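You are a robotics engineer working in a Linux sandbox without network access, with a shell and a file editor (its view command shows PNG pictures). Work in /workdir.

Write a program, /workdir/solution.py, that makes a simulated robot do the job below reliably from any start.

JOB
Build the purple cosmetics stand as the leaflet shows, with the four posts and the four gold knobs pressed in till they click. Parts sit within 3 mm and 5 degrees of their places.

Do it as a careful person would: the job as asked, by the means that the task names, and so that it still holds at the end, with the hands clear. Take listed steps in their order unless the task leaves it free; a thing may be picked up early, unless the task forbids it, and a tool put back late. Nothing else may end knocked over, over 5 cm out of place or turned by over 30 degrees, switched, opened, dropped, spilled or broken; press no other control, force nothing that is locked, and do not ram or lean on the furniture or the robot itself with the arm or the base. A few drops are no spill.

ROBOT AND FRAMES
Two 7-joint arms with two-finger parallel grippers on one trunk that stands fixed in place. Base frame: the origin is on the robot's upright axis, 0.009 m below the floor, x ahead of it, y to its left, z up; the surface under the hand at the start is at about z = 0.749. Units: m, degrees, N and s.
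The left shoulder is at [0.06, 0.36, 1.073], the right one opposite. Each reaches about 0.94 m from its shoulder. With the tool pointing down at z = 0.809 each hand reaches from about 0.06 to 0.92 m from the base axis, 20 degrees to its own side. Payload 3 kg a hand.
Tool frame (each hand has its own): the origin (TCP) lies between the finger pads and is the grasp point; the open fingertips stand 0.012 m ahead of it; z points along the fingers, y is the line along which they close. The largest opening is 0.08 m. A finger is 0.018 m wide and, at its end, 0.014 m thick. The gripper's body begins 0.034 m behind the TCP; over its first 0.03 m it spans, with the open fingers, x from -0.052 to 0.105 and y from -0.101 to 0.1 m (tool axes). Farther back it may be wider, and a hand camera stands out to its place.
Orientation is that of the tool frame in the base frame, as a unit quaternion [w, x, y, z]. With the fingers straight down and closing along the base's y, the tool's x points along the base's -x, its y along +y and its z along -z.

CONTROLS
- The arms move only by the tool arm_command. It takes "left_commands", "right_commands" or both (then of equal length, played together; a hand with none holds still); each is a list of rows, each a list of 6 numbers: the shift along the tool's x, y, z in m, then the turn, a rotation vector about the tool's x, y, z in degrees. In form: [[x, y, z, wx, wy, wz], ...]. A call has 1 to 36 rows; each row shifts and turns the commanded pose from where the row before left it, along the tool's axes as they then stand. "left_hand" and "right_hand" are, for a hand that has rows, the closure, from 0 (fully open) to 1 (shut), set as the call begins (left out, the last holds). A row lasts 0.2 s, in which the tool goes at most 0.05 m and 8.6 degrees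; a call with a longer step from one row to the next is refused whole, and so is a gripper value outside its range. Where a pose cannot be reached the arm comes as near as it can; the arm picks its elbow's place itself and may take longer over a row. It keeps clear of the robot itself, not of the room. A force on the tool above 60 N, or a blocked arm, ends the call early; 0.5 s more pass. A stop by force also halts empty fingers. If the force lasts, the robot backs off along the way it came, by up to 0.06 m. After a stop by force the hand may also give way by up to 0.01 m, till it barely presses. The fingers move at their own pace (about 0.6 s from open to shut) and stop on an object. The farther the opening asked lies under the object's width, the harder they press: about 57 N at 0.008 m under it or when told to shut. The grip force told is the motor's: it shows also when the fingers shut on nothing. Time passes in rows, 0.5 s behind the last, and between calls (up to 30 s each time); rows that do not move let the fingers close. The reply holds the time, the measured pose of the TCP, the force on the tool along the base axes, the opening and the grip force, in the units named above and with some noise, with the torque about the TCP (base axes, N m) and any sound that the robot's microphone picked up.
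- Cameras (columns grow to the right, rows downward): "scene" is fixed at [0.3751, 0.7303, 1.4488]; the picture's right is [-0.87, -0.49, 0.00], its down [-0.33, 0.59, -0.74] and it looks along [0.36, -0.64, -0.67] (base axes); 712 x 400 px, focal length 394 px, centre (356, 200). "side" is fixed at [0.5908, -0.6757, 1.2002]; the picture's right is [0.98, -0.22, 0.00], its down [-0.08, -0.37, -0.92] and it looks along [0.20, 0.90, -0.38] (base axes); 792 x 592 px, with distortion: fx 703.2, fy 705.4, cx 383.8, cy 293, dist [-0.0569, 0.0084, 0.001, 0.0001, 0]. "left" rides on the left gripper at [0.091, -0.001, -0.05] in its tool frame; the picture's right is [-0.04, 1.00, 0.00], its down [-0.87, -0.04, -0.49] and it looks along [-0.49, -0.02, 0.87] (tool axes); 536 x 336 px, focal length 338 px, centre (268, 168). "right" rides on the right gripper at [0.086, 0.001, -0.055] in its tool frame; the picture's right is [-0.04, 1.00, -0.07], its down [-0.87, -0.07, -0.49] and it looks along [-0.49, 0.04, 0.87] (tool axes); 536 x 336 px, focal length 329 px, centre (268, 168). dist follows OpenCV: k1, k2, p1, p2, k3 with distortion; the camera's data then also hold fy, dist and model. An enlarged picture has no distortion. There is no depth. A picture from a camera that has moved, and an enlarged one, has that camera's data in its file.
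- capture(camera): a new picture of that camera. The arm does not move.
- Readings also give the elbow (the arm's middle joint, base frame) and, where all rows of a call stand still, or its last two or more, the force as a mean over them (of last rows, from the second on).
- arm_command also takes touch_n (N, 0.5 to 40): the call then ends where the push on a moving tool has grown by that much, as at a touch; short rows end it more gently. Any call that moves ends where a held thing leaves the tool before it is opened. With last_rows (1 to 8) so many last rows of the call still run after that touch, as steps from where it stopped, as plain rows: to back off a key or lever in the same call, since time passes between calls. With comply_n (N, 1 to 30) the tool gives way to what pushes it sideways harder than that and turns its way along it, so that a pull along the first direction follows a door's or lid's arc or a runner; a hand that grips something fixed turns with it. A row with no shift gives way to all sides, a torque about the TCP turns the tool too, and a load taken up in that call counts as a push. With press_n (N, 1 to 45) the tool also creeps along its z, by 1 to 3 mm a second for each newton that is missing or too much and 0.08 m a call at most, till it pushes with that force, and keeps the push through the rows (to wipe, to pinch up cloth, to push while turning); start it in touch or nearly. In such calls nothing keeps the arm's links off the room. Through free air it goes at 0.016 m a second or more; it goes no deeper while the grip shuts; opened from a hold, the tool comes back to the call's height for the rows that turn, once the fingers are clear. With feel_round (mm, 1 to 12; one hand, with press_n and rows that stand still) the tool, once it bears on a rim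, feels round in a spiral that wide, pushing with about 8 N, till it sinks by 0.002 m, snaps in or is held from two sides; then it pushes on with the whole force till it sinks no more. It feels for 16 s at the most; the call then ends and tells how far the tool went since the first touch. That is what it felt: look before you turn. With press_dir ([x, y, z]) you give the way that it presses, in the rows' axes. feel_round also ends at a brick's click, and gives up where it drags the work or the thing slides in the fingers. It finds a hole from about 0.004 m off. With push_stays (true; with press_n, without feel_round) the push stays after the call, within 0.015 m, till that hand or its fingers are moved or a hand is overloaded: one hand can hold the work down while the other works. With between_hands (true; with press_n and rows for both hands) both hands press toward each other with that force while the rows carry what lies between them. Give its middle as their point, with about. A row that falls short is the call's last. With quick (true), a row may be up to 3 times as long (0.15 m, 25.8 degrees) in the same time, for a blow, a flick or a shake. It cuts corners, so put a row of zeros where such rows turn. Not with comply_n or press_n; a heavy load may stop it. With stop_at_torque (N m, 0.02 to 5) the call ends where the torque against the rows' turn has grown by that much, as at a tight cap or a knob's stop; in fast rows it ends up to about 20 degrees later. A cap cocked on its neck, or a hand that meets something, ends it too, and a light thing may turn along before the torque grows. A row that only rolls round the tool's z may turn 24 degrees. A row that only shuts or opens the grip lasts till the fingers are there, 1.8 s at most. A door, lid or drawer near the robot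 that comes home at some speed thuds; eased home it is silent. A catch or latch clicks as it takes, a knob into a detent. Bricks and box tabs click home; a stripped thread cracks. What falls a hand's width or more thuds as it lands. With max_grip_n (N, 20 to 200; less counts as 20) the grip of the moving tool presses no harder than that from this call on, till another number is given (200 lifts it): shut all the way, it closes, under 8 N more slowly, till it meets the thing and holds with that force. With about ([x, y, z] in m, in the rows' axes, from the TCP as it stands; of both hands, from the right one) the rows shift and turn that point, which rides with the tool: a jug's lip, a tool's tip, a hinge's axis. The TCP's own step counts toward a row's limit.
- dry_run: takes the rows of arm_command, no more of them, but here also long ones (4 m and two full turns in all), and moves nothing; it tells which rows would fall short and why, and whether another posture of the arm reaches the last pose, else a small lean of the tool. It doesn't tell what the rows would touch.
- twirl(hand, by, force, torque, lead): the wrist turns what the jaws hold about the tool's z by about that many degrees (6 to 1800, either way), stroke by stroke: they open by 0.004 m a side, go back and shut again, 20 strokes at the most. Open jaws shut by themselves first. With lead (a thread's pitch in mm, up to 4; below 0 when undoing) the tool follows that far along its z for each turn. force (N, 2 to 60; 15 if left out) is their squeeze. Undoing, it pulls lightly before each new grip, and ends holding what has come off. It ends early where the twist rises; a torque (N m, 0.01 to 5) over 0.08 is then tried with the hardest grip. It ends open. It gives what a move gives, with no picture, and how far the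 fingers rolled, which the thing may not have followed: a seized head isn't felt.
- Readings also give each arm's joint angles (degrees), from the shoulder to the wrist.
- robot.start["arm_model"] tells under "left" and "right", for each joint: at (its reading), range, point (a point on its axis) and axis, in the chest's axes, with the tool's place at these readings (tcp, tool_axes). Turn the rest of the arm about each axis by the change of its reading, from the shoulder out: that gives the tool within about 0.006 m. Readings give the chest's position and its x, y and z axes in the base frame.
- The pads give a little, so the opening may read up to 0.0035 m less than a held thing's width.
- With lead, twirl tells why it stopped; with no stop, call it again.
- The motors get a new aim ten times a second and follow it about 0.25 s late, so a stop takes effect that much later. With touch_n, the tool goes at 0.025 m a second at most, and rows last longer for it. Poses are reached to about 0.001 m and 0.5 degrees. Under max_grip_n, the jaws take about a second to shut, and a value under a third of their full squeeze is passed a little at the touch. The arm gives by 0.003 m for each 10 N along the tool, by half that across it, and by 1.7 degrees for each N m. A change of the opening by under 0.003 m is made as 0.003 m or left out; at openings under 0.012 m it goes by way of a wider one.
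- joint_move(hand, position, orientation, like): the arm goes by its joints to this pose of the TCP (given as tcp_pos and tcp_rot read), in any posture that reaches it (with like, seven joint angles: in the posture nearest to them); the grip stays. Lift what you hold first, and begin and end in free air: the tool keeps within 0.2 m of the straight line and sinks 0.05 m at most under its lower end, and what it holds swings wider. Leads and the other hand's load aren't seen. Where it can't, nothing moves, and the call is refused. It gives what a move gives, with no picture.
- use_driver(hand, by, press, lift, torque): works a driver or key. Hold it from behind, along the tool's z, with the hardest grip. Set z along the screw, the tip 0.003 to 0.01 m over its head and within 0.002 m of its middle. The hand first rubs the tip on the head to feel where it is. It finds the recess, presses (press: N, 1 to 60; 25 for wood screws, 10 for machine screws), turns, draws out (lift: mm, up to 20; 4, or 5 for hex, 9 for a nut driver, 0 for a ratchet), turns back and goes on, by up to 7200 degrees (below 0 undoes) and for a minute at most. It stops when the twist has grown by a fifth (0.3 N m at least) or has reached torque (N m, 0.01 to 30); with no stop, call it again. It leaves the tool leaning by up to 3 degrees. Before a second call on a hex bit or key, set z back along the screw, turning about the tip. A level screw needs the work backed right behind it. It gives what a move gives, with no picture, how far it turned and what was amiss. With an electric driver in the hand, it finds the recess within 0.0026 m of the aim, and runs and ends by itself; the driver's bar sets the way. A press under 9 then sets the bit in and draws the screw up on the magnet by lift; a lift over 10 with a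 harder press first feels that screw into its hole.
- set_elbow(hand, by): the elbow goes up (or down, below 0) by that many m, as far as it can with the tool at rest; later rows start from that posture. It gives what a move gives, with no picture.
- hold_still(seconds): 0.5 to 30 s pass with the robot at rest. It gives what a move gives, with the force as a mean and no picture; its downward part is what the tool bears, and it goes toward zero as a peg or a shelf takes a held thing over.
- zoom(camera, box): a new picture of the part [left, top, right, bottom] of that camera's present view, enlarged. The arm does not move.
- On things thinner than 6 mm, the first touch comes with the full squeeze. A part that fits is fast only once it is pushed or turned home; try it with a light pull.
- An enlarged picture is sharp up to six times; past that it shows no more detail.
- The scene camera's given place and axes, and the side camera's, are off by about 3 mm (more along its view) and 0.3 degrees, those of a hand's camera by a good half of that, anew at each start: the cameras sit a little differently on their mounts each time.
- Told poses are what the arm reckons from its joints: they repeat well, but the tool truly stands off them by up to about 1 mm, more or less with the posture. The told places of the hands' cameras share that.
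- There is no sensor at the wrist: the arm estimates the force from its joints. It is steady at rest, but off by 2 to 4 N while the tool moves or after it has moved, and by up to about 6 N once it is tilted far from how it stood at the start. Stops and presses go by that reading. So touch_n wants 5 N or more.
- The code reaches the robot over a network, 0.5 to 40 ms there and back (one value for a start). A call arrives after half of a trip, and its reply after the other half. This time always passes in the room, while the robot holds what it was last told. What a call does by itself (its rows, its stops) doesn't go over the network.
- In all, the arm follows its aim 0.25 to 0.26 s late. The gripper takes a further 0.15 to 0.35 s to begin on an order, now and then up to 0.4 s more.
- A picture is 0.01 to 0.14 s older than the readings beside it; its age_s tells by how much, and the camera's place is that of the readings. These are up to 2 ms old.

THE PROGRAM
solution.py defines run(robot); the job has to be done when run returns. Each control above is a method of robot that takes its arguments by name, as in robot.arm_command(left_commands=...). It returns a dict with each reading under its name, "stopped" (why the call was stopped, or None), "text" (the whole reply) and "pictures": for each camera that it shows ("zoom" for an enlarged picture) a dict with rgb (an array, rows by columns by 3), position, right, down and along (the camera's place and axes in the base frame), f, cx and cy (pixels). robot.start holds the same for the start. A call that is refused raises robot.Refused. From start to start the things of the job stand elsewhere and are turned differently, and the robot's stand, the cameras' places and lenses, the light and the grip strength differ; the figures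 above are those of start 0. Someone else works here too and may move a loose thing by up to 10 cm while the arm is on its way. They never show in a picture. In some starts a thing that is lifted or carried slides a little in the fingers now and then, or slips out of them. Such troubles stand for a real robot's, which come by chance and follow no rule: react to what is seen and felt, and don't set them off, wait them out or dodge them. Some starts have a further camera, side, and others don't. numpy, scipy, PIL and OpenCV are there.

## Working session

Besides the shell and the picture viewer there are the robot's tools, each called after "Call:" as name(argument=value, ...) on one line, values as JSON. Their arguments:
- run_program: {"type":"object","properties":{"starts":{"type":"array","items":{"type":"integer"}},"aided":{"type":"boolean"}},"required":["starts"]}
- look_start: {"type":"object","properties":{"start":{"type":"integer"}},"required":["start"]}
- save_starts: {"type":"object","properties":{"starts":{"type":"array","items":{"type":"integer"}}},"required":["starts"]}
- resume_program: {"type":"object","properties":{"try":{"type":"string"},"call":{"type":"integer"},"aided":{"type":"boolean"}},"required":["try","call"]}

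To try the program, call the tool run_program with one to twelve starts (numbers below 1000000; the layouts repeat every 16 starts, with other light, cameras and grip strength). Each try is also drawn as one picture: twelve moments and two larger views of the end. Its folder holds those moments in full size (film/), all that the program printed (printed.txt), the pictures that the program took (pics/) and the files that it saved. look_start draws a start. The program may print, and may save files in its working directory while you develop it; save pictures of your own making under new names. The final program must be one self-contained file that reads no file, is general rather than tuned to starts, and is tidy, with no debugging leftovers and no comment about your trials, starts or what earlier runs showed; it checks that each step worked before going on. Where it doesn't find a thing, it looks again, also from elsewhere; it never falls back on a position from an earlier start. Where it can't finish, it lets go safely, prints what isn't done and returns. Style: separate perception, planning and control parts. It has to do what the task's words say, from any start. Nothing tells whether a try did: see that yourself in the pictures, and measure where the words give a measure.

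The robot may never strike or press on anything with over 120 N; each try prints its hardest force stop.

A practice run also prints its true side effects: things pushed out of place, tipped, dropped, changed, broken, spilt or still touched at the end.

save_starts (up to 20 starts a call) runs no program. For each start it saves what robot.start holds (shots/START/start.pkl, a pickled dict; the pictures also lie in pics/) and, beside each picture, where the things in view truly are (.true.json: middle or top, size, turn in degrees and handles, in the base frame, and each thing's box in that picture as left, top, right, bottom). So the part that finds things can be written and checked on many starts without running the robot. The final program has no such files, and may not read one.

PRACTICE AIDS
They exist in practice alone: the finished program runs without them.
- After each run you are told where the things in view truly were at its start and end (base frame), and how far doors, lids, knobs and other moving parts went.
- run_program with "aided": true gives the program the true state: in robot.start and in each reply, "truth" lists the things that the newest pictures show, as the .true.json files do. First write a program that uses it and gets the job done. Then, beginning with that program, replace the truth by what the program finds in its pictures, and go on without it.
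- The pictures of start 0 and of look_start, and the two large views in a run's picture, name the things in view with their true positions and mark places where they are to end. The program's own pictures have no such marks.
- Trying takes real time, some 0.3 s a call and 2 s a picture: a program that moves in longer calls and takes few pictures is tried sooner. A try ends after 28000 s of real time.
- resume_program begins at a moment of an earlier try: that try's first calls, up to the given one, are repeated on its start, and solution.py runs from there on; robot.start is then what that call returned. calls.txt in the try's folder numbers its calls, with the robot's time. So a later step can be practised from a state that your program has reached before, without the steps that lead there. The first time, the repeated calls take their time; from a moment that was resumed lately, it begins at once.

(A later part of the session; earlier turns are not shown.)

```bash
cd /workdir; cat src/g_task.py
```

```text
# ======================================================================================================
# Task: getting about and looking
# ======================================================================================================

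CLOSE, WIDE = (0.3, 0.4, 0.52), (0.48, 0.6)       # distances to look from
SEEN = 0.4                                        # the least quality of a fit that counts


class Bench:
    """The two arms over the table, and what they have seen of it."""

    def __init__(self, robot):
        self.link = Link(robot)
        self.arms = [Arm(self.link, side) for side in ("left", "right")]
        self.scene = None
        self.in_doubt = True        # whether things may be elsewhere than the scene has them
        self.confirmed = []         # the loose parts that were seen closely, and not touched since

    def other(self, arm):
        return self.arms[arm is self.arms[0]]

    def nearest(self, body):
        return min(self.arms, key=lambda arm: norm(arm.kinematics.shoulder - body.centre))

    def terrain(self):
        """In doubt the hands stay over all parts; till the table is found, about as high as they began."""
        if not self.scene:
            return Terrain(min(origin(arm.kinematics.tool)[2] for arm in self.arms) - 0.044)
        terrain = terrain_of(self.scene)
        return Terrain(np.maximum(terrain.height, top_of(self.scene.board) + TALLEST)) if self.in_doubt else terrain

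    def travel(self, arm, goal, make_way=True):
        """Brings the tool as close over the goal as is safe to travel. Returns whether there was a way."""
        self.unwind(arm)
        ways = route(arm, goal, self.terrain(), self.other(arm).envelope)
        if ways is None:
            return make_way and self.park(self.other(arm)) and self.travel(arm, goal, make_way=False)
        stopped = arm.follow([arm.kinematics.way(arm.pose), ways[0]], ways)
        self.other(arm).check_load(stopped)
        if stopped:
            raise Setback(f"the {arm.side} arm was {stopped}")
        self.unwind(arm)
        arm.settle(tool_pose(ways[-1]), within=0.012)
        return True

    def unwind(self, arm):
        """The shoulder's joints wind up against each other over many moves; where there is room, this undoes it."""
        kinematics, joints = arm.kinematics, np.radians(arm.reading("joint angles"))
        wanted = kinematics.solve(arm.pose[None])[0][0]
        if np.abs(joints - wanted)[:3].max() > 35 * DEG:
            sway = kinematics.forward(np.linspace(joints, wanted, 12))[0]
            if (lift_needed(kinematics, sway, arm.opening, arm.load, self.terrain()).max() < 0.01
                    and gap_between(kinematics.envelope(sway), self.other(arm).envelope).min() > ARM_MARGIN):
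                arm.take_posture(wanted)

    def reach(self, arm, goal):
        if not self.travel(arm, goal):
            raise Setback(f"there is no clear way for the {arm.side} arm")

    def rise(self, arm):
        lift, = lift_needed(arm.kinematics, arm.pose[None], arm.opening, arm.load, self.terrain(), 0.008)
        if lift > 0:
            arm.glide(shift(lift * Z) @ arm.pose, pace=0.012)

    def park(self, arm):
        parking = arm.kinematics.parking
        return arm.off(parking) < 0.02 or self.travel(arm, parking, make_way=False)

    def picture(self, arm, focus=None):
        other = self.other(arm)
        view = arm.picture(focus)
        return replace(view, screens=view.screens + [hand(other.pose, other.opening)])

    def look(self, arm, aims, distances, subjects, earlier, focus=None):
        """A view of the subjects (see viewpoints) from the best place that the arm can get to."""
        other = self.other(arm)
        subjects = [(points, [hand(other.pose, other.opening), *hiding]) for points, hiding in subjects]
        for pose in viewpoints(arm, aims, distances, subjects, earlier, self.terrain(), other.envelope)[:6]:
            if arm.off(pose) < MM or self.travel(arm, pose, make_way=False):
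                break
        return self.picture(arm, focus)

    def close_views(self, arms, subjects, views=()):
        """The views given, and an enlarged one of the subjects by each of the arms."""
        points, views = np.concatenate([points for points, _ in subjects]), list(views)
        middle = (points.min(0) + points.max(0)) / 2
        for arm in arms:
            views.append(self.look(arm, [middle], CLOSE, subjects, views, widened(points)))
        return views

    def crossed_views(self, arm, subjects):
        """A view of the subjects by this arm from where it is, and as many more as it takes to tell depth."""
        views, other = [self.picture(arm, widened(np.concatenate([points for points, _ in subjects])))], self.other(arm)
        for viewer in (other, other if arm.load else arm, other):
            view = self.close_views([viewer], subjects, views)[-1]
            if all(norm(view.eye - earlier.eye) > 0.02 for earlier in views):
                views.append(view)
            if all(seen_in_depth(points, views, hiding) for points, hiding in subjects):
                break
        return views

    def wide_views(self, earlier):
        """One more view of the table by each arm, of what the earlier ones show least."""
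        if self.scene:
            middle, hiding = self.scene.board.pose @ shift(0.02 * Z), self.scene.bodies()
        else:
            middle, hiding = shift([0.74, 0, TABLE_HEIGHTS.mean()]) @ turn(Z, -np.pi / 2), []
        area = apply(middle, grid(span(0.48, 0.04), span(0.21, 0.03), [0]))
        aims = apply(middle, grid(span(0.24, 0.12), [0], [0]))
        views = list(earlier)
        for arm in sorted(self.arms, key=lambda arm: origin(arm.pose)[2]):
            if not arm.load and arm.opening < FULL_OPENING - 0.005:
                arm.open_to(FULL_OPENING)
            view = self.look(arm, aims, WIDE, [(area, hiding)], views)
            views.append(replace(view, screens=view.screens + [a.load.moved(a.pose) for a in self.arms if a.load]))
        return views

    def get_bearings(self):
        """Finds the shelves and the board, and on them the kit's size and how the cameras sit and tint."""
        views, shelves = self.wide_views([]), []
        while len(shelves) < 2:
            if len(views) >= 8:
                raise Setback("the two shelves are not to be seen")
            views = self.wide_views(views)
            shelves = find_shelves(views, [shelf_level(views)], 1.0, 2)
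        bottom, top = name_shelves(shelves, views)
        for arm in self.arms:
            own = [view for view in views if view.source == arm.side]
            arm.cast = colour_cast(own, bottom.at(grid(span(0.15, 0.01), span(0.11, 0.01), [0])), shelves)
            for view in own:
                view.cast = arm.cast
        board = find_board(views, origin(bottom.pose)[2], bottom.scale, shelves)
        if not board:
            raise Setback("the board is not to be seen")
        self.scene = Scene(board, bottom, [top])
        for arm in self.arms:
            self.park(self.other(arm))
            views += self.close_views([arm] * 4, [(thinned(bottom.skin, 60), [])])
        fit = refine(bottom, views, freedom(scale=0.02), 0.008, [top], mount_doubt=MOUNT_DOUBT)
        board = find_board(fit.views[:-8], origin(fit.body.pose)[2], fit.body.scale, shelves)
        if not board or fit.quality < SEEN:
            self.scene = None
            raise Setback("the close views of the bottom shelf do not agree")
        for arm in self.arms:
            arm.mount_error = arm.mount_error @ small_motion(fit.camera_errors[[v.source == arm.side for v in views]].mean(0))
        self.scene = Scene(board, levelled(fit.body, board), [top])

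    def survey(self):
        """Finds all the parts anew; while some are missing it looks again from other places."""
        if not self.scene:
            self.get_bearings()
        held = [arm.load.shape for arm in self.arms if arm.load]
        views, dismissed, scene = self.wide_views([]), [], None
        while len(views) < 10 and (not scene or any(scene.lacks(shape, held) > 0 for shape in (POST, TOP, KNOB))):
            views = self.wide_views(views)
            scene = find_stand(views, self.scene, held)
            if scene:
                self.scene = scene
                self.find_loose_parts(views, held, dismissed)
        if not scene:
            raise Setback("the bottom shelf is not to be seen")
        self.in_doubt, self.confirmed = False, [part for part in self.confirmed if part in scene.loose]

    def find_loose_parts(self, views, held, dismissed):
        """Adds the posts and knobs to the scene. Only standing posts are plain from afar."""
        scene = self.scene
        for shape, find in ((POST, standing_posts), (POST, fallen_posts), (KNOB, likely_knobs)):
            wanted = scene.lacks(shape, held)
            for guess in find(views, scene.board, scene.bodies())[:wanted + 2] if wanted > 0 else ():
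                if scene.lacks(shape, held) > 0 and not same_part(guess, dismissed):
                    part = guess if find is standing_posts else same_part(guess, self.confirmed) or self.inspect(guess)
                    (scene.loose if part else dismissed).append(part or guess)

    def inspect(self, guess):
        """A post or knob as close views show it, or None if there is none."""
        others, views = self.scene.bodies(), []
        nearest = self.nearest(guess)
        for arms in ([nearest, nearest], [self.other(nearest), nearest]):
            views = self.close_views(arms, [(thinned(guess.skin, 60), others)], views)
            fit = fit_closely(guess, views, self.scene.board, others)
            if not SEEN - 0.1 < fit.quality < SEEN + 0.22 and seen_in_depth(guess.skin, views, others):
                break
        if fit.quality < SEEN or not apart_from([fit], others) or not has_colour(fit.body, views, others):
            return None
        self.confirmed.append(squared(fit.body, self.scene.board))
        return self.confirmed[-1]

    def view_seat(self, arm, seat, part):
        """Looks at a part at or over a seat, and fits the stand anew unless the hand hides it.

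        Returns the views, set right by the stand, the seat's part as it is to end in them, and the bodies around.
        """
        scene = self.scene
        base = scene.seat(TOP_SEAT) if seat > TOP_SEAT else scene.bottom
        around = scene.bodies(TOP_SEAT if seat > TOP_SEAT else base, seat)
        rims = base.skin[norm((base.skin - origin(scene.seat(seat).pose))[:, :2]) < (0.02 if part.shape.round else 1)]
        views = self.crossed_views(arm, [(thinned(part.skin, 60), [base, *around]), (thinned(rims, 60), [part, *around])])
        if sum(len(outline(base, view, [part, *around]).local) for view in views) < 100:
            return views, scene.seat(seat), [base, *around]
        fit = track(base, views, [part, *around], freedom(height=0.5 * MM, tilt=1e-6, yaw=3 * DEG))
        if fit.quality < SEEN:
            raise Setback("the stand is not where it was")
        motion = fit.body.pose @ inverse(base.pose)
        seen = fit.views, scene.seat(seat).moved(motion), [fit.body, *around]
        scene.bottom = levelled(scene.bottom.moved(motion), scene.board)
        return seen


# ======================================================================================================
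# Task: the leaflet's steps
# ======================================================================================================

PRESS_N = 50
ENTRY = {POST: 0.016, TOP: 0.042, KNOB: 0.01}       # how far over its place a part begins to go on
HOVER = 0.013                                       # how far over that it is lined up
PATIENCE = 30                                       # steps that may go by before one more part is home


class Builder(Bench):
    """Takes the leaflet's steps one by one; after a setback it looks at everything anew and goes on from there."""

    def __init__(self, robot):
        super().__init__(robot)
        self.transfer = None        # that of the part in hand
        self.aim = None             # the arm and the tool pose that the present step works with
        self.site = None            # where the bottom shelf is to go
        self.site_ready = False
        self.clicked = set()
        self.silent_presses = Counter()

    def fetch(self, transfer):
        """Takes a part, after a last look at it from close by."""
        arm, part, scene = transfer.arm, transfer.part, self.scene
        self.confirmed = [body for body in self.confirmed if body is not part]
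        self.aim = arm, transfer.grasp
        arm.open_to(transfer.hold.opening)
        self.reach(arm, transfer.grasp @ shift(-(0.06 if part.shape.round else 0.15) * Z))
        view = self.picture(arm, widened(part.skin))
        fit = track(part, [view], scene.bodies(part), freedom(height=1e-6, tilt=1e-6, yaw=4 * DEG))
        if fit.quality < SEEN or norm(fit.body.centre - part.centre) > 0.008:
            raise Setback(f"the {part.shape.name} is not where it was")
        grasp = motion_between(part, fit.body.pose) @ transfer.grasp
        self.reach(arm, grasp)
        if arm.lower(grasp) > 0.003:
            raise Setback(f"the {arm.side} hand met something on its way to the {part.shape.name}")
        arm.grip()
        if not -0.004 < arm.opening - transfer.hold.width < 0.0025 or arm.opening < 1.5 * MM:
            arm.open_to(transfer.hold.opening)
            raise Setback(f"the {arm.side} hand did not get hold of the {part.shape.name}")
        arm.load, self.transfer = part.moved(inverse(transfer.grasp)), transfer
        if part is scene.bottom:
            scene.bottom = None
        else:
            scene.loose.remove(part)
        self.rise(arm)

    def release(self, arm):
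        arm.open_to(self.transfer.hold.opening)
        self.rise(arm)

    def deliver(self, arm):
        """Brings the held part to its goal; if that can't be done as it is held now, to a place to rest."""
        planned = self.transfer.goal
        goal = self.carry(arm, [planned] if planned.seat is None else seat_goals(self.scene))
        pose = self.line_up(arm, goal) if goal else None
        if pose is None:
            self.shun_aim()
            self.put_aside(arm)
        elif goal.seat is None:
            self.set_down(arm, pose)
        else:
            self.insert(arm, pose, goal.seat)

    def carry(self, arm, goals):
        """Brings the held part over the best of the goals. Returns that one, or None if it can get to none."""
        if not goals:
            return None
        cost, pose, goal = best_placing(arm, arm.load, self.transfer.hold.opening, goals, terrain_of(self.scene))
        self.aim = arm, pose
        return goal if np.isfinite(cost) and self.travel(arm, pose) else None

    def put_aside(self, arm):
        """Sets the held part down at a free place; by touch alone if it can't be seen how it is held."""
        goal = self.carry(arm, resting_goals([arm], self.scene, arm.load.moved(arm.pose)))
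        if not goal:
            raise Setback(f"there is nowhere to put the {arm.load.shape.name}")
        pose = self.line_up(arm, goal)
        if pose is None:
            self.set_down(arm, motion_between(arm.load.moved(arm.pose), goal.pose) @ arm.pose, leeway=0.05)
        else:
            self.set_down(arm, pose)

    def sight_load(self, arm, goal):
        """Sees how the part lies in the fingers and where its goal is.

        Returns the tool's pose with the part there, or None if the part can't be made out.
        """
        part = arm.load.moved(arm.pose)
        if goal.seat is None:
            target, around = goal, self.scene.bodies()
            views = self.crossed_views(arm, [(thinned(part.skin, 60), around)])
        else:
            views, target, around = self.view_seat(arm, goal.seat, part)
        fit = fit_in_hand(part, arm.pose, views, around)
        if fit.quality < SEEN:
            return None
        arm.load = part.moved(inverse(arm.pose) @ motion_between(part, fit.body.pose))
        return motion_between(fit.body, target.pose) @ arm.pose

    def line_up(self, arm, goal):
        """Steers the held part by sight to just over its goal.

        Returns the tool's pose with the part there, or None if it has slid so that it takes a new plan.
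        """
        height = HOVER + (0 if goal.seat is None else ENTRY[arm.load.shape])
        for _ in range(5):
            pose = self.sight_load(arm, goal)
            if pose is None:
                return None
            hover = shift(height * Z) @ pose
            if arm.off(hover) < 0.006:
                return pose
            if arm.off(shift(arm.height_over(pose) * Z) @ pose) > 0.01:
                if np.isinf(pose_costs(arm.kinematics, pose[None], arm.opening, self.terrain(), arm.load)[0]):
                    return None
                self.reach(arm, pose)
            if arm.lower(hover) > 0.004:
                raise Setback(f"something is in the way of the {arm.load.shape.name}")
        raise Setback(f"the {arm.load.shape.name} does not stay over its place")

    def set_down(self, arm, pose, leeway=0.006):
        if arm.lower(shift(-0.001 * Z) @ pose) > leeway:
            raise Setback(f"something is in the way of the {arm.load.shape.name}")
        part = arm.load.moved(pose)
        if part.shape is BOTTOM:
            self.scene.bottom = part
        else:
            self.scene.loose.append(part)
        self.release(arm)
        self.in_doubt = True

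    def insert(self, arm, home, seat):
        """Puts the held part, which is lined up over its seat, on it and presses it home."""
        shape = arm.load.shape
        unloaded, clicks = arm.force(), self.link.clicks
        on_rim = 0.7 * ENTRY[shape]
        if arm.lower(home) > on_rim:
            arm.feel_for_hole()
            if arm.height_over(home) > on_rim and self.link.clicks == clicks:
                raise Setback(f"the {shape.name} does not go onto its seat")
        if shape is TOP:
            arm.press(unloaded, 25 if arm.height_over(home) > 0.002 else 4, origin(home)[2] - 0.006)
        elif self.link.clicks == clicks:
            arm.press(unloaded, PRESS_N if lean_of(home) < 20 * DEG else 12, origin(home)[2] - 0.006)
        self.scene.seated.add(seat)
        if self.link.clicks > clicks:
            self.clicked.add(seat)
        self.release(arm)
        self.check_seat(arm, seat)

    def check_seat(self, arm, seat):
        views, expected, around = self.view_seat(arm, seat, self.scene.seat(seat))
        fit = refine(expected, views, freedom(tilt=2 * DEG, yaw=2 * DEG), 0.004, around)
        if fit.quality < SEEN or norm(fit.body.centre - expected.centre) > 0.0025:
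            raise Setback(f"the {expected.shape.name} does not look seated")

    def press_home(self, seat):
        """Presses a part that is on its seat, but has not clicked, with the fingertips."""
        plan = fingertip_pose(self.arms, self.scene, seat)
        if not plan:
            raise Setback(f"no hand reaches the {SEATS[seat][0].name} on its seat")
        arm, pose = self.aim = plan
        arm.open_to(0)
        self.reach(arm, shift(0.03 * Z) @ pose)
        unloaded, clicks = arm.force(), self.link.clicks
        arm.lower(pose)
        if self.link.clicks == clicks:
            arm.press(unloaded, PRESS_N, origin(pose)[2] - 0.005)
        self.silent_presses[seat] += abs(arm.height_over(pose)) < 0.002
        if self.link.clicks > clicks or self.silent_presses[seat] >= 2:
            self.clicked.add(seat)
        self.rise(arm)
        self.check_seat(arm, seat)

    def prepare_site(self):
        """Step 1: the bottom shelf lies flat on the board, in reach, with room to take the knobs around it."""
        scene, transfer = self.scene, None
        if self.site is None or norm(origin(self.site - scene.bottom.pose)) > 0.008:
            sites = building_sites(self.arms, scene)
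            if sites and not np.allclose(sites[0].pose, scene.bottom.pose, atol=1e-3):
                transfer = plan_transfer(self.arms, scene, scene.bottom, sites[:12] + sites[12::20])
            self.site = transfer.goal.pose if transfer else scene.bottom.pose
        transfer = plan_clearing(self.arms, scene, self.site) or transfer
        if transfer:
            self.fetch(transfer)
        else:
            self.site_ready = True

    def fetch_next(self):
        """Takes the loose part of the present step that is easiest to bring to a seat."""
        scene, goals = self.scene, seat_goals(self.scene)
        shape = SEATS[goals[0].seat][0]
        parts = sorted((body for body in scene.loose if body.shape is shape),
                       key=lambda body: body.tilt + norm(self.nearest(body).kinematics.shoulder - body.centre))
        if not parts:
            raise Setback(f"a {shape.name} is not to be found")
        for plan, part in product((plan_transfer, plan_relay), parts):
            transfer = plan(self.arms, scene, part, goals)
            if transfer:
                return self.fetch(transfer)
        if not any(self.nudge(part) for part in parts if part.shape.round):
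            raise Setback(f"no hand can take a {shape.name} as it lies")

    def nudge(self, part):
        """Pushes a part that can't be gripped to a better place. Returns whether there was a way to."""
        arm = self.nearest(part)
        stroke = plan_nudge(arm, self.scene, part)
        if stroke is None:
            return False
        first, last = stroke
        self.aim = arm, first
        self.confirmed = [body for body in self.confirmed if body is not part]
        arm.open_to(FORK)
        self.reach(arm, first)
        if arm.lower(first) > 0.003:
            raise Setback(f"the {arm.side} hand met something beside the {part.shape.name}")
        arm.glide(last, pace=0.003, touch_n=TOUCH_N)
        arm.glide(shift(0.005 * unit(origin(first - last))) @ arm.pose)
        self.in_doubt = True
        return True

    def step(self):
        """Does the next thing that is needed."""
        holder = next((arm for arm in self.arms if arm.load), None)
        if self.in_doubt:
            for arm in self.arms:
                self.rise(arm)
            self.survey()
        elif holder:
            self.deliver(holder)
        elif not self.site_ready:
            self.prepare_site()
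        elif self.scene.seated - self.scene.home:
            self.press_home(min(self.scene.seated - self.scene.home))
        else:
            self.fetch_next()
        self.clicked &= self.scene.seated
        self.scene.home = self.scene.seated & (self.clicked | {TOP_SEAT})

    def undone(self):
        return [shape.name for n, (shape, _) in enumerate(SEATS) if not self.scene or n not in self.scene.home]

    def let_go(self, arm):
        """As a last resort, lowers what the hand still holds till it touches, and opens."""
        if arm.load:
            arm.lower(shift((origin(self.scene.board.pose) - origin(arm.pose)) * Z) @ arm.pose)
            self.release(arm)

    def stand_clear(self):
        """Leaves the hands empty and away from the work."""
        for arm in self.arms:
            if arm.load:
                self.attempt(self.put_aside, arm)
                self.attempt(self.let_go, arm)
        for action in (self.rise, self.park, self.park):
            for arm in self.arms:
                self.attempt(action, arm)

    def shun_aim(self):
        if self.aim:
            arm, pose = self.aim
            arm.kinematics.shunned.append(pose)

    def attempt(self, action, *arguments):
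        self.aim = None
        try:
            action(*arguments)
        except Setback as setback:
            print(f"Setback: {setback}.")
            self.in_doubt = True
            self.shun_aim()

    def build(self):
        steps = Counter()
        try:
            while self.undone() and steps[len(self.undone())] < (PATIENCE if self.scene else 4):
                steps[len(self.undone())] += 1
                self.attempt(self.step)
        finally:
            self.stand_clear()
        missing = ", ".join(f"{count} x {name}" for name, count in Counter(self.undone()).items())
        print(f"Not done; still to be put on and pressed home: {missing}." if missing else "The stand is built.")


def run(robot):
    Builder(robot).build()
```

```bash
cd /workdir; cat dev/rec.py | head -120; cat dev/lg.sh; ls runs | tail -20; ls runs/027_start9
```

```text
# ---------------------------------------------------------------- development recorder
import pickle as _pk, time as _tm, traceback as _tb
np.set_printoptions(precision=4, suppress=True, linewidth=200)
_LOG = open('log.txt', 'w'); _EV = []; _DEPTH = [0]; _B = []; _N = [0]; _PIC = {}
DROPS = globals().get('DROPS', {})
def _say(*a):
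    print('%4d %6.1f' % (_N[0], _B[0].link.readings['t'] if _B else 0), '  ' * _DEPTH[0], *a, file=_LOG, flush=True)
def _desc(x):
    if isinstance(x, Fit): return 'Fit(q%.2f n%s %s)' % (x.quality, [len(e.local) for e in x.edges], _desc(x.body))
    if isinstance(x, Body): return '%s@%s t%.1f a%.1f' % (x.shape.name, (x.centre * 1000).round(1).tolist(), x.tilt / DEG, bearing(x.axis if x.shape.round else x.pose[:3, 0]) / DEG)
    if isinstance(x, Arm): return x.side
    if isinstance(x, Transfer): return 'Transfer(c%.2f %s %s hold%s pitch%.0f op%.0f grasp %s goal %s seat %s)' % (x.cost, x.arm.side, _desc(x.part), (origin(x.hold.pose) * 1000).round(1).tolist(), lean_of(x.hold.pose) / DEG, x.hold.opening * 1000, _desc(x.grasp), (origin(x.goal.pose) * 1000).round().tolist(), x.goal.seat)
    if isinstance(x, Scene): return 'Scene(%s seated%s home%s\n' % (_desc(x.bottom), sorted(x.seated), sorted(x.home)) + ''.join(' ' * 24 + _desc(b) + '\n' for b in x.loose) + ' ' * 24 + ')'
    if isinstance(x, np.ndarray) and x.shape == (4, 4): return 'P%s l%.1f y%.1f' % ((origin(x) * 1000).round(1).tolist(), lean_of(x) / DEG, bearing(-x[:3, 0]) / DEG)
    if isinstance(x, list) and x and isinstance(x[0], Body) and x[0].shape is not RINGS and len(x) < 9 and x[0].shape.round: return ' '.join(str((b.centre * 1000).round().astype(int).tolist()) for b in x)
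    if isinstance(x, (float, np.floating)): return '%.4f' % x
    if isinstance(x, (int, bool, str, np.bool_)) or x is None: return str(x)
    return ''
def _pack(x):
    if isinstance(x, View):
        if id(x.rgb) not in _PIC: _PIC[id(x.rgb)] = (len(_PIC), x.rgb); cv2.imwrite('v%03d.png' % (len(_PIC) - 1), x.rgb[..., ::-1])
        return ('View', x.source, _PIC[id(x.rgb)][0], x.pose, x.f, x.middle, _pack(x.screens), x.cast)
    if isinstance(x, Shape): return ('Shape', x.name, round(x.boxes[1, 1, 0] * 2000) if x.name in ('hand', 'fingers') else 0)
    if isinstance(x, Body): return ('Body', _pack(x.shape), x.pose, x.scale)
    if isinstance(x, Scene): return ('Scene', _pack(x.board), _pack(x.bottom), _pack(x.loose), set(x.seated), set(x.home))
    if isinstance(x, Goal): return ('Goal', x.pose, x.cost, x.seat)
    if isinstance(x, Arm): return ('Arm', x.side, x.pose, x.opening, _pack(x.load), x.mount)
    if isinstance(x, (list, tuple)): return [_pack(y) for y in x]
    return x
def _wrap(owner, name, keep=False, enter=False):
    f = owner[name] if isinstance(owner, dict) else getattr(owner, name)
    def g(*a, **k):
        tag = name
        if keep: _EV.append((name, _pack(a), {n: _pack(v) for n, v in k.items()})); tag = '#%d %s' % (len(_EV) - 1, name)
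        args = ' '.join(filter(None, [_desc(x) for x in a if not isinstance(x, Scene)]))
        if enter: _say(tag, args)
        _DEPTH[0] += 1; t0 = _tm.process_time()
        try: r = f(*a, **k)
        finally: _DEPTH[0] -= 1
        if not enter: _say(tag, args, '->', _desc(r), '(%.1fs)' % (_tm.process_time() - t0))
        elif _desc(r) not in ('', 'None'): _say('  ->', _desc(r))
        return r
    owner.__setitem__(name, g) if isinstance(owner, dict) else setattr(owner, name, g)
for _n in 'find_stand standing_posts fallen_posts likely_knobs track fit_in_hand fit_closely fit_on_seat plan_transfer plan_relay plan_nudge building_sites find_board'.split():
    if _n in globals(): _wrap(globals(), _n, keep=True)
for _n in 'survey inspect fetch deliver set_down line_up insert check_seat press_home prepare_site nudge put_aside let_go stand_clear'.split():
    if hasattr(Builder, _n): _wrap(Builder, _n, enter=True)
_wrap(Builder, 'travel'); _wrap(Arm, 'lower'); _wrap(Arm, 'press', enter=True); _wrap(Arm, 'feel_for_hole')
_refine = refine
def refine(*a, **k):
    import sys
    if sys._getframe(1).f_code.co_name not in ('check_seat', 'get_bearings', 'calibrate'): return _refine(*a, **k)
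    _EV.append(('refine', _pack(a), {n: _pack(v) for n, v in k.items()})); r = _refine(*a, **k)
    _say('#%d refine' % (len(_EV) - 1), _desc(r), 'off', ((r.body.centre - a[0].centre) * 1000).round(1), 'scale %.4f' % r.body.scale); return r
_call = Link.call
def _logged(self, name, **k):
    _N[0] += 1
    r = _call(self, name, **k)
    side = k.get('hand') or ('left' if 'left_commands' in k else 'right')
    extra = {a: (b[:70] if isinstance(b, str) else b) for a, b in r.items() if b is not None and (a in ('stopped', 'heard') or 'reach' in a or 'went' in a or 'clear' in a)}
    caller = [f.name for f in _tb.extract_stack()]
    if extra or 'press' in caller or 'max_grip_n' in k or name in ('set_elbow', 'joint_move'):
        R = self.readings
        _say('.', name, side, R[side + '_tcp_pos'], 'F', r.get(side + '_mean force', R[side + '_wrist_force']), 'w', R[side + '_gripper_width'], R[side + '_grasp_force'], R[side + '_joint angles'] if name != 'arm_command' else '', extra or '')
    return r
Link.call = _logged
_travel = Builder.travel; _COUNT = Counter()
def _dropping(self, arm, goal, *a, **k):
    if arm.load and id(self.transfer) not in _COUNT:
        _COUNT[id(self.transfer)] = self.transfer; name = arm.load.shape.name; _COUNT[name] += 1
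        share = DROPS.get((name, _COUNT[name]))
        if share is not None:
            w = arm.kinematics.way(np.array([arm.pose, goal]))
            _travel(self, arm, tool_pose(w[0] + share * (w[1] - w[0]))); _say('TEST DROP')
            arm.command([STILL] * 3, **{arm.side + '_hand': 0.5}); arm.grip()
    return _travel(self, arm, goal, *a, **k)
Builder.travel = _dropping
_print = print
def print(*a, **k):
    _print(*a, **k)
    if 'file' not in k: _say('PRINT', *a)
def _resumed(robot):
    d = _pk.loads(RESUME); now = dict(robot.start); robot.start = {**d['start'], **now}
    b = Builder(robot)
    def un(x):
        if isinstance(x, tuple) and x[0] == 'Body': return Body(next(v for v in globals().values() if isinstance(v, Shape) and v.name == x[1][1]), x[2], x[3])
        return [un(y) for y in x] if isinstance(x, list) else x
    for arm, packed in zip(b.arms, d['arms']):
        R = b.link.readings; b.link.readings = d['start']
        chest = shift(R['chest position']); chest[:3, :3] = np.transpose(R['chest axes'])
        arm.kinematics = Kinematics(R['arm_model'][arm.side], chest, arm.pose); b.link.readings = R
        arm.mount_error = inverse(arm.told_mount) @ packed[5]; arm.cast = d['casts'][arm.side]
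    robot.start = d['start']
    b.scene = Scene(*[un(y) for y in d['scene'][1:]]); b.in_doubt = False; b.site_ready = True
    b.clicked = set(b.scene.home); b.confirmed = [p for p in b.scene.loose if p.shape is KNOB]
    exec(d['code'], globals(), {'b': b})
    return b
def run(robot):
    try:
        _B.append(_resumed(robot) if 'RESUME' in globals() else Builder(robot)); _B[0].build()
    finally:
        _pk.dump(dict(events=_EV, start={k: v for k, v in robot.start.items() if k != 'pictures'}), open('events.pkl', 'wb'))
        _say('cpu', _tm.process_time())
#!/bin/bash
# lg.sh run from to [grep-pattern]
d=$(ls -d /workdir/runs/* | grep -E "(/$1|start$1)$" | tail -1)
awk -v a=${2:-0} -v b=${3:-9999} '{ if ($1 ~ /^[0-9]+$/) n=$1; if (n>=a && n<=b) print }' $d/log.txt | grep -E "${4:-.}" | sed -E 's/ \([0-9.]+s\)//; s/ -> True//; s/, /,/g; s/  +/ /g; s/\.0\b//g; s/ t0 a0//g; s/right/R/g; s/left/L/g; s/\{.[RL] hand out of reach[^}]*\}/OOR/' | cut -c1-${W:-200}
022_start12
023_start0
023_start1
023_start3
023_start4
024_start1
025_start1
026_start2
026_start4
026_start5
026_start6
026_start7
026_start8
027_start10
027_start11
027_start13
027_start14
027_start15
027_start7
027_start9
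calls.txt
events.pkl
film
film.png
log.txt
pics
printed.txt
solution.py
v000.png
v001.png
v002.png
v003.png
v004.png
v005.png
v006.png
v007.png
v008.png
v009.png
v010.png
v011.png
v012.png
v013.png
v014.png
v015.png
v016.png
v017.png
v018.png
v019.png
v020.png
v021.png
v022.png
v023.png
v024.png
v025.png
v026.png
v027.png
v028.png
v029.png
v030.png
v031.png
v032.png
v033.png
v034.png
v035.png
v036.png
v037.png
v038.png
v039.png
v040.png
v041.png
v042.png
v043.png
v044.png
v045.png
v046.png
v047.png
v048.png
v049.png
v050.png
v051.png
v052.png
v053.png
v054.png
v055.png
v056.png
v057.png
v058.png
v059.png
v060.png
v061.png
v062.png
v063.png
v064.png
v065.png
v066.png
v067.png
v068.png
v069.png
v070.png
v071.png
v072.png
v073.png
v074.png
v075.png
v076.png
v077.png
v078.png
v079.png
v080.png
v081.png
v082.png
v083.png
v084.png
v085.png
v086.png
v087.png
v088.png
v089.png
v090.png
v091.png
v092.png
v093.png
v094.png
v095.png
v096.png
v097.png
v098.png
v099.png
v100.png
v101.png
v102.png
v103.png
v104.png
v105.png
v106.png
v107.png
v108.png
v109.png
v110.png
v111.png
v112.png
v113.png
v114.png
v115.png
v116.png
v117.png
v118.png
v119.png
v120.png
v121.png
v122.png
v123.png
v124.png
v125.png
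v126.png
v127.png
v128.png
v129.png
v130.png
v131.png
v132.png
v133.png
v134.png
v135.png
v136.png
v137.png
v138.png
v139.png
v140.png
v141.png
v142.png
v143.png
v144.png
v145.png
v146.png
v147.png
v148.png
v149.png
v150.png
v151.png
v152.png
v153.png
v154.png
v155.png
v156.png
v157.png
```

```bash
cd /workdir; W=200 dev/lg.sh 027_start9 295 415
```

```text
 297 556.3 lower R P[763.8,-148.7,958.1] l15 y62.5 -> 0.0000
 299 556.3 #62 track top shelf@[671.8,-83.8,902] t0 a175 -> Fit(q0.75 n[93,100] top shelf@[672,-83.6,902.3] t0 a175.1)
 299 556.3 #63 fit_in_hand knob@[764,-151,954.3] t0.6 a-146.6 P[764.2,-149.8,958.1] l15.5 y62.6 -> Fit(q0.63 n[106,86] knob@[763.8,-150.5,954.4] t0.7 a-153.4)
 299 556.3 -> P[764.3,-148.9,935] l15 y62.5
 299 556.3 insert R P[764.3,-148.9,935] l15 y62.5 6
 303 562.1 lower R P[764.3,-148.9,935] l15 y62.5 -> 0.0011
 303 562.1 press R 50 0.9290
 304 563.2 . arm_command R [0.7637,-0.1488,0.9352] F [-1.59,-0.46,7.62] w 0.0217 56.9 {'heard': 'snap'}
 305 564.1 . arm_command R [0.764,-0.1485,0.9352] F [-1,-0.7,4.7] w 0.0217 56.6 
 305 564.1 
 307 566.7 check_seat R 6
 309 566.7 #64 track top shelf@[672,-83.6,902] t0 a175.1 -> Fit(q0.86 n[107,82] top shelf@[671.6,-82.6,902.3] t0 a174.8)
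 309 566.7 #65 refine Fit(q0.72 n[174,160] knob@[763.4,-149.2,931.4] t0.2 a-28) off [ 0.2 -0.1 0.1] scale 1.0376
 309 566.7 #66 plan_transfer knob@[585.1,-249.3,771.3] -> Transfer(c0.37 R knob@[585.1,-249.3,771.3] hold[0,0,16] pitch15 op39 grasp P[585.1,-249.3,774.8] l15 y142.5 goal [774,-34,919] seat 7)
 309 566.7 fetch Transfer(c0.37 R knob@[585.1,-249.3,771.3] hold[0,0,16] pitch15 op39 grasp P[585.1,-249.3,774.8] l15 y142.5 goal [774,-34,919] seat 7)
 311 573.7 travel R P[597.4,-258.8,832.8] l15 y142.5
 312 573.7 #67 track knob@[585.1,-249.3,771.3] -> Fit(q0.76 n[213] knob@[585.5,-249.1,771.3] t0 a-71.3)
 313 575.3 travel R P[585.5,-249.1,774.8] l15 y142.5
 321 589 lower R P[585.5,-249.1,774.8] l15 y142.5 -> 0.0006
 322 591.1 . arm_command R [0.5854,-0.249,0.7754] F [0.86,-2.78,1.91] w 0.0223 17.6 
 323 592.2 . arm_command R [0.5854,-0.249,0.7754] F [0.87,-2.76,2.08] w 0.0217 56.6 
 324 593.6 deliver R
 325 599.5 travel L P[479.8,560,1122.9] l0 y-0
 326 602.7 . arm_command R [0.6493,-0.1753,0.9612] F [-0.9,1.1,0] w 0.0123 0 {'stopped': 'stopped in row 13 (R hand): the held thing L the tool; the comm','heard': 'thud'}
 326 602.7 PRINT Setback: the knob slipped out of the R hand.
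 327 603.7 survey 
 329 612.1 travel R P[528.2,-64.6,1239.5] l2.8 y-4.1
 333 622.8 . joint_move L [0.3238,-0.0573,1.1038] F [-0.4,0.6,1.9] w 0.0798 0 [63.6,-14.9,2.8,134.6,-37.5,56.2,89.2] 
 333 622.8 travel L P[323.6,-57.4,1102.9] l32.6 y1.6
 336 632 . joint_move L [0.7636,0.3091,1.145] F [-0.6,-0.6,-1] w 0.0798 0 [3.4,26.5,-0.8,71.6,5.3,79,-96.1] 
 336 632 travel L P[764.3,307.7,1144.6] l5.7 y-98.6
 338 637.5 travel R P[672.7,-524.9,1089.2] l13.9 y75.7
 339 637.5 #68 find_stand -> Scene(bottom shelf@[670.2,-82.7,775.4] t0 a175.1 seated[0,1,2,3,4,6] home[0,1,2,3,4,6]
 )
 339 637.5 #69 likely_knobs board@[722.5,-65.5,751.6] t0 a-92.4 -> [630,-342,771] [823,-326,771] [751,-537,757] [624,-155,771] [547,487,780]
 339 637.5 inspect knob@[750.7,-537.4,756.7]
 340 645 travel R P[656.7,-502.2,1055.3] l2.8 y-24.1
 342 650 travel R P[624.9,-753.4,1111.4] l13.9 y55.7
 343 650 #70 fit_closely knob@[750.7,-537.4,756.7] board@[722.5,-65.5,751.6] t0 a-92.4 -> Fit(q0.23 n[180,202] knob@[760.9,-550,740.3] t113.2 a173.9)
 343 650 inspect knob@[623.9,-154.7,771.3]
 344 656.3 travel R P[593.5,-321.6,1036.7] l13.9 y75.7
 346 662.3 travel R P[724.2,-155.6,1069.9] l2.8 y175.9
 347 662.3 #71 fit_closely knob@[623.9,-154.7,771.3] board@[722.5,-65.5,751.6] t0 a-92.4 -> Fit(q0.78 n[205,246] knob@[625.1,-154.9,771.4] t109.9 a-84.9)
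 347 662.3 -> knob@[625.1,-154.9,771.4] t109.9 a-84.9
 347 662.3 #72 plan_transfer knob@[630.9,-342.7,771.3] -> Transfer(c0.35 R knob@[630.9,-342.7,771.3] hold[0,0,16] pitch15 op39 grasp P[630.9,-342.7,774.8] l15 y127.5 goal [578,-17,919] seat 8)
 347 662.3 fetch Transfer(c0.35 R knob@[630.9,-342.7,771.3] hold[0,0,16] pitch15 op39 grasp P[630.9,-342.7,774.8] l15 y127.5 goal [578,-17,919] seat 8)
 349 669.7 travel R P[640.4,-355,832.8] l15 y127.5
 350 669.7 #73 track knob@[630.9,-342.7,771.3] -> Fit(q0.71 n[208] knob@[631.2,-342,771.3] t0 a-148.2)
 351 671.5 travel R P[631.2,-342,774.8] l15 y127.5
 355 678.3 lower R P[631.2,-342,774.8] l15 y127.5 -> -0.0005
 356 680.4 . arm_command R [0.631,-0.3419,0.7743] F [-0.71,-1.68,1.16] w 0.0223 17.7 
 357 681.5 . arm_command R [0.631,-0.3419,0.7743] F [-0.68,-1.74,1.16] w 0.0217 57.1 
 358 683 deliver R
 359 687.2 travel R P[578.3,-16.7,934.6] l15 y100.1
 359 687.2 line_up R
 361 690.8 travel L P[563.7,129.4,1107] l32.6 y-78.4
 362 690.8 #74 track top shelf@[670.2,-82.7,902] t0 a175.1 -> Fit(q0.78 n[115,116] top shelf@[670.9,-82.4,902.3] t0 a174.9)
 362 690.8 #75 fit_in_hand knob@[577.4,-17.3,974.4] t0.3 a-82.1 P[577.6,-17.1,977.8] l15.3 y100.5 -> Fit(q0.57 n[94,77] knob@[577.6,-18.5,974.8] t0.5 a-77)
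 366 696.5 lower R P[579.2,-14.7,957.3] l14.8 y100.5 -> -0.0001
 368 696.5 #76 track top shelf@[670.9,-82.4,902] t0 a174.9 -> Fit(q0.81 n[146,114] top shelf@[670.9,-82.5,902.3] t0 a174.9)
 368 696.5 #77 fit_in_hand knob@[579.3,-15.5,954.2] t0.5 a-77 P[579.3,-14.1,957.2] l15.3 y100.5 -> Fit(q0.66 n[99,82] knob@[579.3,-15.4,954.1] t0.4 a-105)
 368 696.5 -> P[579.1,-15,934.4] l14.9 y100.4
 368 696.5 insert R P[579.1,-15,934.4] l14.9 y100.4 8
 371 701.3 lower R P[579.1,-15,934.4] l14.9 y100.4 -> 0.0015
 371 701.3 press R 50 0.9284
 372 702.5 . arm_command R [0.5794,-0.0147,0.9357] F [-0.77,-0.9,8.84] w 0.0217 57 
 373 703.6 . arm_command R [0.5792,-0.0144,0.9346] F [-1.78,-1.51,12.86] w 0.0217 56.9 {'heard': 'snap'}
 374 704.5 . arm_command R [0.5793,-0.0146,0.9347] F [-1,-1,5.3] w 0.0217 57 
 374 704.5 
 376 707.5 check_seat R 8
 378 707.5 #78 track top shelf@[670.9,-82.5,902] t0 a174.9 -> Fit(q0.86 n[103,117] top shelf@[670.8,-81.8,902.4] t0 a174.9)
 378 707.5 #79 refine Fit(q0.76 n[165,168] knob@[579.2,-16.1,931.1] t0.2 a14.6) off [ 0. -0.6 -0.4] scale 1.0376
 378 707.5 #80 plan_transfer knob@[823.6,-326.3,771.3] -> Transfer(c0.31 R knob@[823.6,-326.3,771.3] hold[0,0,16] pitch0 op39 grasp P[823.6,-326.3,774.8] l0 y-30 goal [569,-131,919] seat 5)
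 378 707.5 fetch Transfer(c0.31 R knob@[823.6,-326.3,771.3] hold[0,0,16] pitch0 op39 grasp P[823.6,-326.3,774.8] l0 y-30 goal [569,-131,919] seat 5)
 380 716.2 travel R P[823.6,-326.3,834.8] l0 y-30
 381 716.2 #81 track knob@[823.6,-326.3,771.3] -> Fit(q0.74 n[220] knob@[824.2,-325.6,771.3] t0 a37.4)
 382 717.7 travel R P[824.2,-325.6,774.8] l0 y-30
 383 721.7 lower R P[824.2,-325.6,774.8] l0 y-30 -> -0.0002
 384 724 . arm_command R [0.8243,-0.3257,0.7746] F [-0.6,-1.15,2.81] w 0.0222 17.6 
 385 725.2 . arm_command R [0.8243,-0.3257,0.7746] F [-0.59,-1.29,2.9] w 0.0217 57.3 
 386 726.8 deliver R
 387 732.3 travel R P[568.8,-130.8,934.6] l0 y69.9
 387 732.3 line_up R
 389 735 travel L P[606.3,19,1106.5] l32.6 y-98.4
 390 735 #82 track top shelf@[670.8,-81.8,902] t0 a174.9 -> Fit(q0.80 n[114,91] top shelf@[671,-83,902] t0 a174.8)
 390 735 #83 fit_in_hand knob@[569.5,-130,973.5] t0.1 a34.8 P[569.6,-130.5,976.6] l0.2 y69.5 -> Fit(q0.68 n[122,65] knob@[569.7,-129.7,973.5] t0.1 a-3.2)
 394 740.4 lower R P[568.9,-132.6,957.1] l0 y69.5 -> 0.0005
 396 742.1 travel L P[606.4,18,1097.1] l32.6 y-98.4
 397 742.1 #84 track top shelf@[671,-83,902] t0 a174.8 -> Fit(q0.83 n[107,105] top shelf@[670.4,-82.1,902.4] t0 a175.3)
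 397 742.1 #85 fit_in_hand knob@[569.5,-131.6,954.5] t0.1 a46.6 P[569.3,-132.4,957.7] l0.1 y69.5 -> Fit(q0.67 n[131,46] knob@[568.9,-133,953.9] t0.4 a44.8)
 397 742.1 -> P[569.1,-131.2,935.3] l0.3 y69.5
 397 742.1 insert R P[569.1,-131.2,935.3] l0.3 y69.5 5
 402 748.6 . arm_command R [0.5701,-0.1314,0.9415] F [-0.3,-0.9,-0.1] w 0.0217 57 {'stopped': 'stopped in row 9 (R hand): the force on the tool changed by as muc'}
 402 748.6 lower R P[569.1,-131.2,935.3] l0.3 y69.5 -> 0.0062
 402 748.6 press R 50 0.9293
 403 749.8 . arm_command R [0.5696,-0.1313,0.9393] F [-0.12,-0.36,0.83] w 0.0217 57.2 
 404 750.9 . arm_command R [0.5696,-0.1312,0.9362] F [-0.51,-0.42,0.94] w 0.0217 57.2 
 405 752 . arm_command R [0.5706,-0.1313,0.9361] F [-2.2,-0.68,6.69] w 0.0217 57.9 
 406 753.2 . arm_command R [0.5704,-0.1314,0.9351] F [-1.27,-0.74,10.57] w 0.0217 57.5 {'heard': 'snap'}
 407 754.1 . arm_command R [0.5693,-0.1313,0.935] F [-0.1,0,1.2] w 0.0217 57.4 
 407 754.1 
 409 756.7 check_seat R 5
 411 756.7 #86 track top shelf@[670.4,-82.1,902] t0 a175.3 -> Fit(q0.88 n[102,90] top shelf@[670.5,-81.7,902.4] t0 a175.2)
 411 756.7 #87 refine Fit(q0.74 n[189,158] knob@[568.8,-131.4,931.3] t0.1 a-67.9) off [ 0.1 -0.2 -0.1] scale 1.0376
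 411 756.7 #88 plan_transfer knob@[625.1,-154.9,771.4] t109.9 a-84.9 -> None
 411 756.7 #90 plan_transfer knob@[625.1,-154.9,771.4] t109.9 a-84.9 -> None
 411 756.7 #89 plan_relay knob@[625.1,-154.9,771.4] t109.9 a-84.9 -> None
 411 756.7 nudge knob@[625.1,-154.9,771.4] t109.9 a-84.9
 411 756.7 #91 plan_nudge R knob@[625.1,-154.9,771.4] t109.9 a-84.9 -> None
 411 756.7 -> False
 411 756.7 PRINT Setback: no hand can take a knob as it lies.
 412 786.7 survey 
 414 793.2 travel R P[523.2,-184.5,1239.5] l2.8 y-4.1
```

```bash
cd /workdir; cat dev/ev.py; cat dev/sf.py; cd dev; python sf.py 027_start9 71; ls ../runs/027_start9/film
```

```text
# unpack recorded events
from lib import *
import lib
class FakeLink:
    def __init__(s,start): s.readings=dict(start)
class Run:
    def __init__(s,run):
        c=[d for d in sorted(glob.glob('/workdir/runs/*')) if os.path.basename(d)==run or os.path.basename(d).endswith('start'+run)]
        s.dir=c[-1]; d=pickle.load(open(s.dir+'/events.pkl','rb')); s.events=d['events']; s.start=d['start']; s.pics={}; s.maps={}
    def un(s,x,memo):
        if isinstance(x,tuple) and x and isinstance(x[0],str):
            k=x[0]
            if k=='View':
                if x[2] not in s.pics: s.pics[x[2]]=np.ascontiguousarray(cv2.imread(s.dir+'/v%03d.png'%x[2])[...,::-1])
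                v=View(x[1],s.pics[x[2]],x[3],x[4],x[5],s.un(x[6],{}),x[7]); v.no=x[2]; return v
            if k=='Shape':
                if x[1] in('hand','fingers'): return hand_shape(x[2],x[1]=='hand')
                return next(v for v in S.__dict__.values() if isinstance(v,Shape) and v.name==x[1])
            if k=='Body':
                key=(x[1][1],x[2].tobytes())
                if key not in memo: memo[key]=Body(s.un(x[1],memo),x[2],x[3])
                return memo[key]
            if k=='Scene': return Scene(*[s.un(y,memo) for y in x[1:]])
            if k=='Goal': return Goal(*x[1:])
            if k=='Arm':
                a=Arm.__new__(Arm); a.side=x[1]; a.link=FakeLink(s.start)
                chest=shift(s.start['chest position']); chest[:3,:3]=np.transpose(s.start['chest axes'])
                a.kinematics=Kinematics(s.start['arm_model'][a.side],chest,a.pose)
                R=a.link.readings; R[a.side+'_tcp_pos']=origin(x[2]); R[a.side+'_tcp_rot']=np.roll(Rotation.from_matrix(x[2][:3,:3]).as_quat(),1); R[a.side+'_gripper_width']=x[3]
                a.load=s.un(x[4],memo); a.told_mount=x[5]; a.mount_error=np.eye(4); a.cast=View.cast
                a.lens=View(a.side,np.zeros((336,536,3),np.uint8),np.eye(4),335.,np.array([267.5,167.5])); return a
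        if isinstance(x,list): return [s.un(y,memo) for y in x]
        return x
    def __getitem__(s,n):
        name,a,k=s.events[n]; memo={}
        return s.un(a,memo)
    def kw(s,n): return {a:s.un(b,{}) for a,b in s.events[n][2].items()}
    def call(s,n): return getattr(S,s.events[n][0])(*s[n],**s.kw(n))
# show the fit of events: sf.py run n [n...]
from ev import *
r=Run(sys.argv[1]); ims=[]
for n in map(int,sys.argv[2:]):
    f=r.call(n); print(n,r.events[n][0],'q%.2f'%f.quality,f.body.centre,f.body.tilt/DEG,f.camera_errors[:,:3].ravel()*1000); ims+=showfit(f,2)
mont(ims,2 if len(ims)<=4 else 3,640 if len(ims)<=4 else 480)
71 fit_closely q0.78 [ 0.6251 -0.1549  0.7714] 109.8991352407122 [-0.0395  0.0557  0.0521  0.0684  0.0409  0.04  ]
00_0s.png
01_41s.png
02_106s.png
03_163s.png
04_239s.png
05_334s.png
06_515s.png
07_708s.png
08_895s.png
09_1052s.png
10_1343s.png
11_1520s.png
```

View /tmp/m.png

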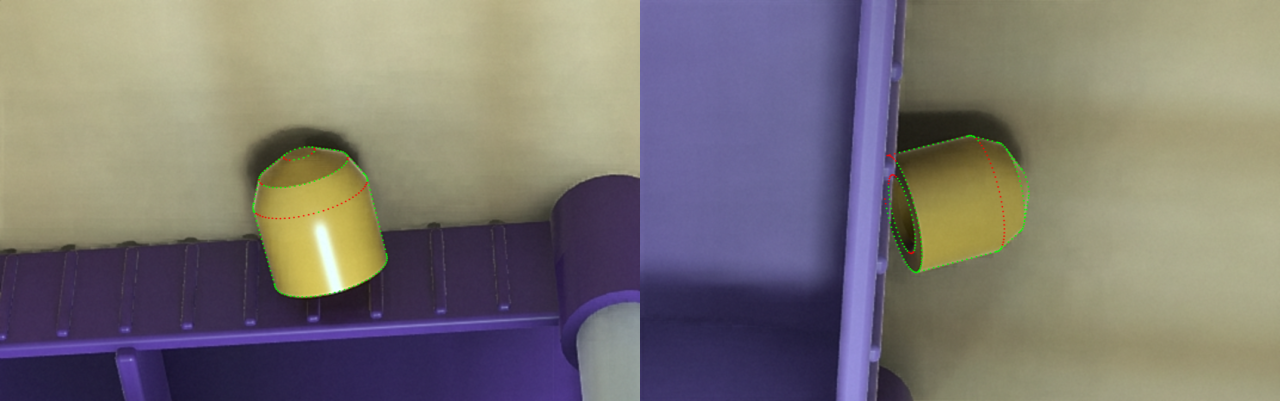

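```bash
cd /workdir; for d in runs/02[2-7]*; do echo "== $d"; grep -h "PRINT" $d/log.txt | cut -c1-130 | uniq -f3 -c | head -8; done
```

```text
== runs/022_start1
      1  130  260.6  PRINT Setback: the post slipped out of the right hand.
      1  377  679.1  PRINT Setback: the knob slipped out of the right hand.
      1  411  780.6  PRINT Setback: the knob is not to be made out in the hand.
      2  412  784.3  PRINT Setback: the knob slipped out of the right hand.
      1  512 1085.9  PRINT Setback: the left arm was stopped in row 17 (left hand): the force on the tool passed its limit at 68 N (the re
      1  514 1089.5  PRINT Setback: the right hand did not get where it was sent.
== runs/022_start12
      1  375  645.0  PRINT Not done: []
== runs/023_start0
      1  323  650.7  PRINT Setback: the right hand did not get hold of the post.
      1  583 1121.1  PRINT The stand is built.
== runs/023_start1
      1  217  412.3  PRINT Setback: the top shelf slipped out of the left hand.
      1  368  725.7  PRINT Setback: the right hand did not get hold of the knob.
     15  458  951.6  PRINT Setback: no hand can take a knob as it lies.
      1  574 1453.0  PRINT Not done; still to be put on and pressed home: 1 x knob.
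== runs/023_start3
      1  573 1082.1  PRINT The stand is built.
== runs/023_start4
     16  331  628.8  PRINT Setback: there is nowhere to put the knob.
      1  616 1311.7  PRINT Not done; still to be put on and pressed home: 3 x knob.
== runs/024_start1
      2  105  914.3  PRINT Setback: the stand is not where it was.
      2  142 1020.8  PRINT Setback: the right hand did not get where it was sent.
      1  165 1076.4  PRINT Setback: the knob slipped out of the right hand.
      1  168 1083.3  PRINT Setback: the right hand did not get where it was sent.
      1  193 1167.6  PRINT Setback: the knob slipped out of the right hand.
      1  196 1176.5  PRINT Setback: the right hand did not get where it was sent.
      8  344 1526.8  PRINT Setback: there is no clear way for the left arm.
      1  492 1938.1  PRINT Setback: the left hand did not get where it was sent.
== runs/025_start1
      1  204 1176.1  PRINT The stand is built.
== runs/026_start2
      1  430  806.9  PRINT The stand is built.
== runs/026_start4
      2  109  289.5  PRINT Setback: the post slipped out of the right hand.
      1  495  951.2  PRINT The stand is built.
== runs/026_start5
      1  398  702.7  PRINT The stand is built.
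== runs/026_start6
      1  219  471.4  PRINT Setback: the left arm was stopped in row 21 (right hand): the held thing left the tool; the commanded pose is n
      1  220  475.1  PRINT Setback: the post slipped out of the right hand.
      1  485  936.4  PRINT The stand is built.
== runs/026_start7
     15  196  380.7  PRINT Setback: no hand can take a top shelf as it lies.
      1  293  964.7  PRINT Not done; still to be put on and pressed home: 1 x top shelf, 4 x knob.
== runs/026_start8
      1  434  782.2  PRINT The stand is built.
== runs/027_start10
      1  431  776.5  PRINT The stand is built.
== runs/027_start11
      1  473  850.3  PRINT The stand is built.
== runs/027_start13
      1  206  397.2  PRINT Setback: the top shelf slipped out of the left hand.
      1  273  568.6  PRINT Setback: the left hand did not get hold of the knob.
      1  434  832.3  PRINT The stand is built.
== runs/027_start14
      1  200  412.5  PRINT Setback: the stand is not where it was.
      1  499  860.5  PRINT The stand is built.
== runs/027_start15
      1  104  269.9  PRINT Setback: the post slipped out of the right hand.
      1  184  423.2  PRINT Setback: the post does not look seated.
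      1  449  874.3  PRINT The stand is built.
== runs/027_start7
      1  395  684.1  PRINT The stand is built.
== runs/027_start9
      1  326  602.7  PRINT Setback: the knob slipped out of the right hand.
     15  411  756.7  PRINT Setback: no hand can take a knob as it lies.
      1  536 1519.7  PRINT Not done; still to be put on and pressed home: 1 x knob.
```

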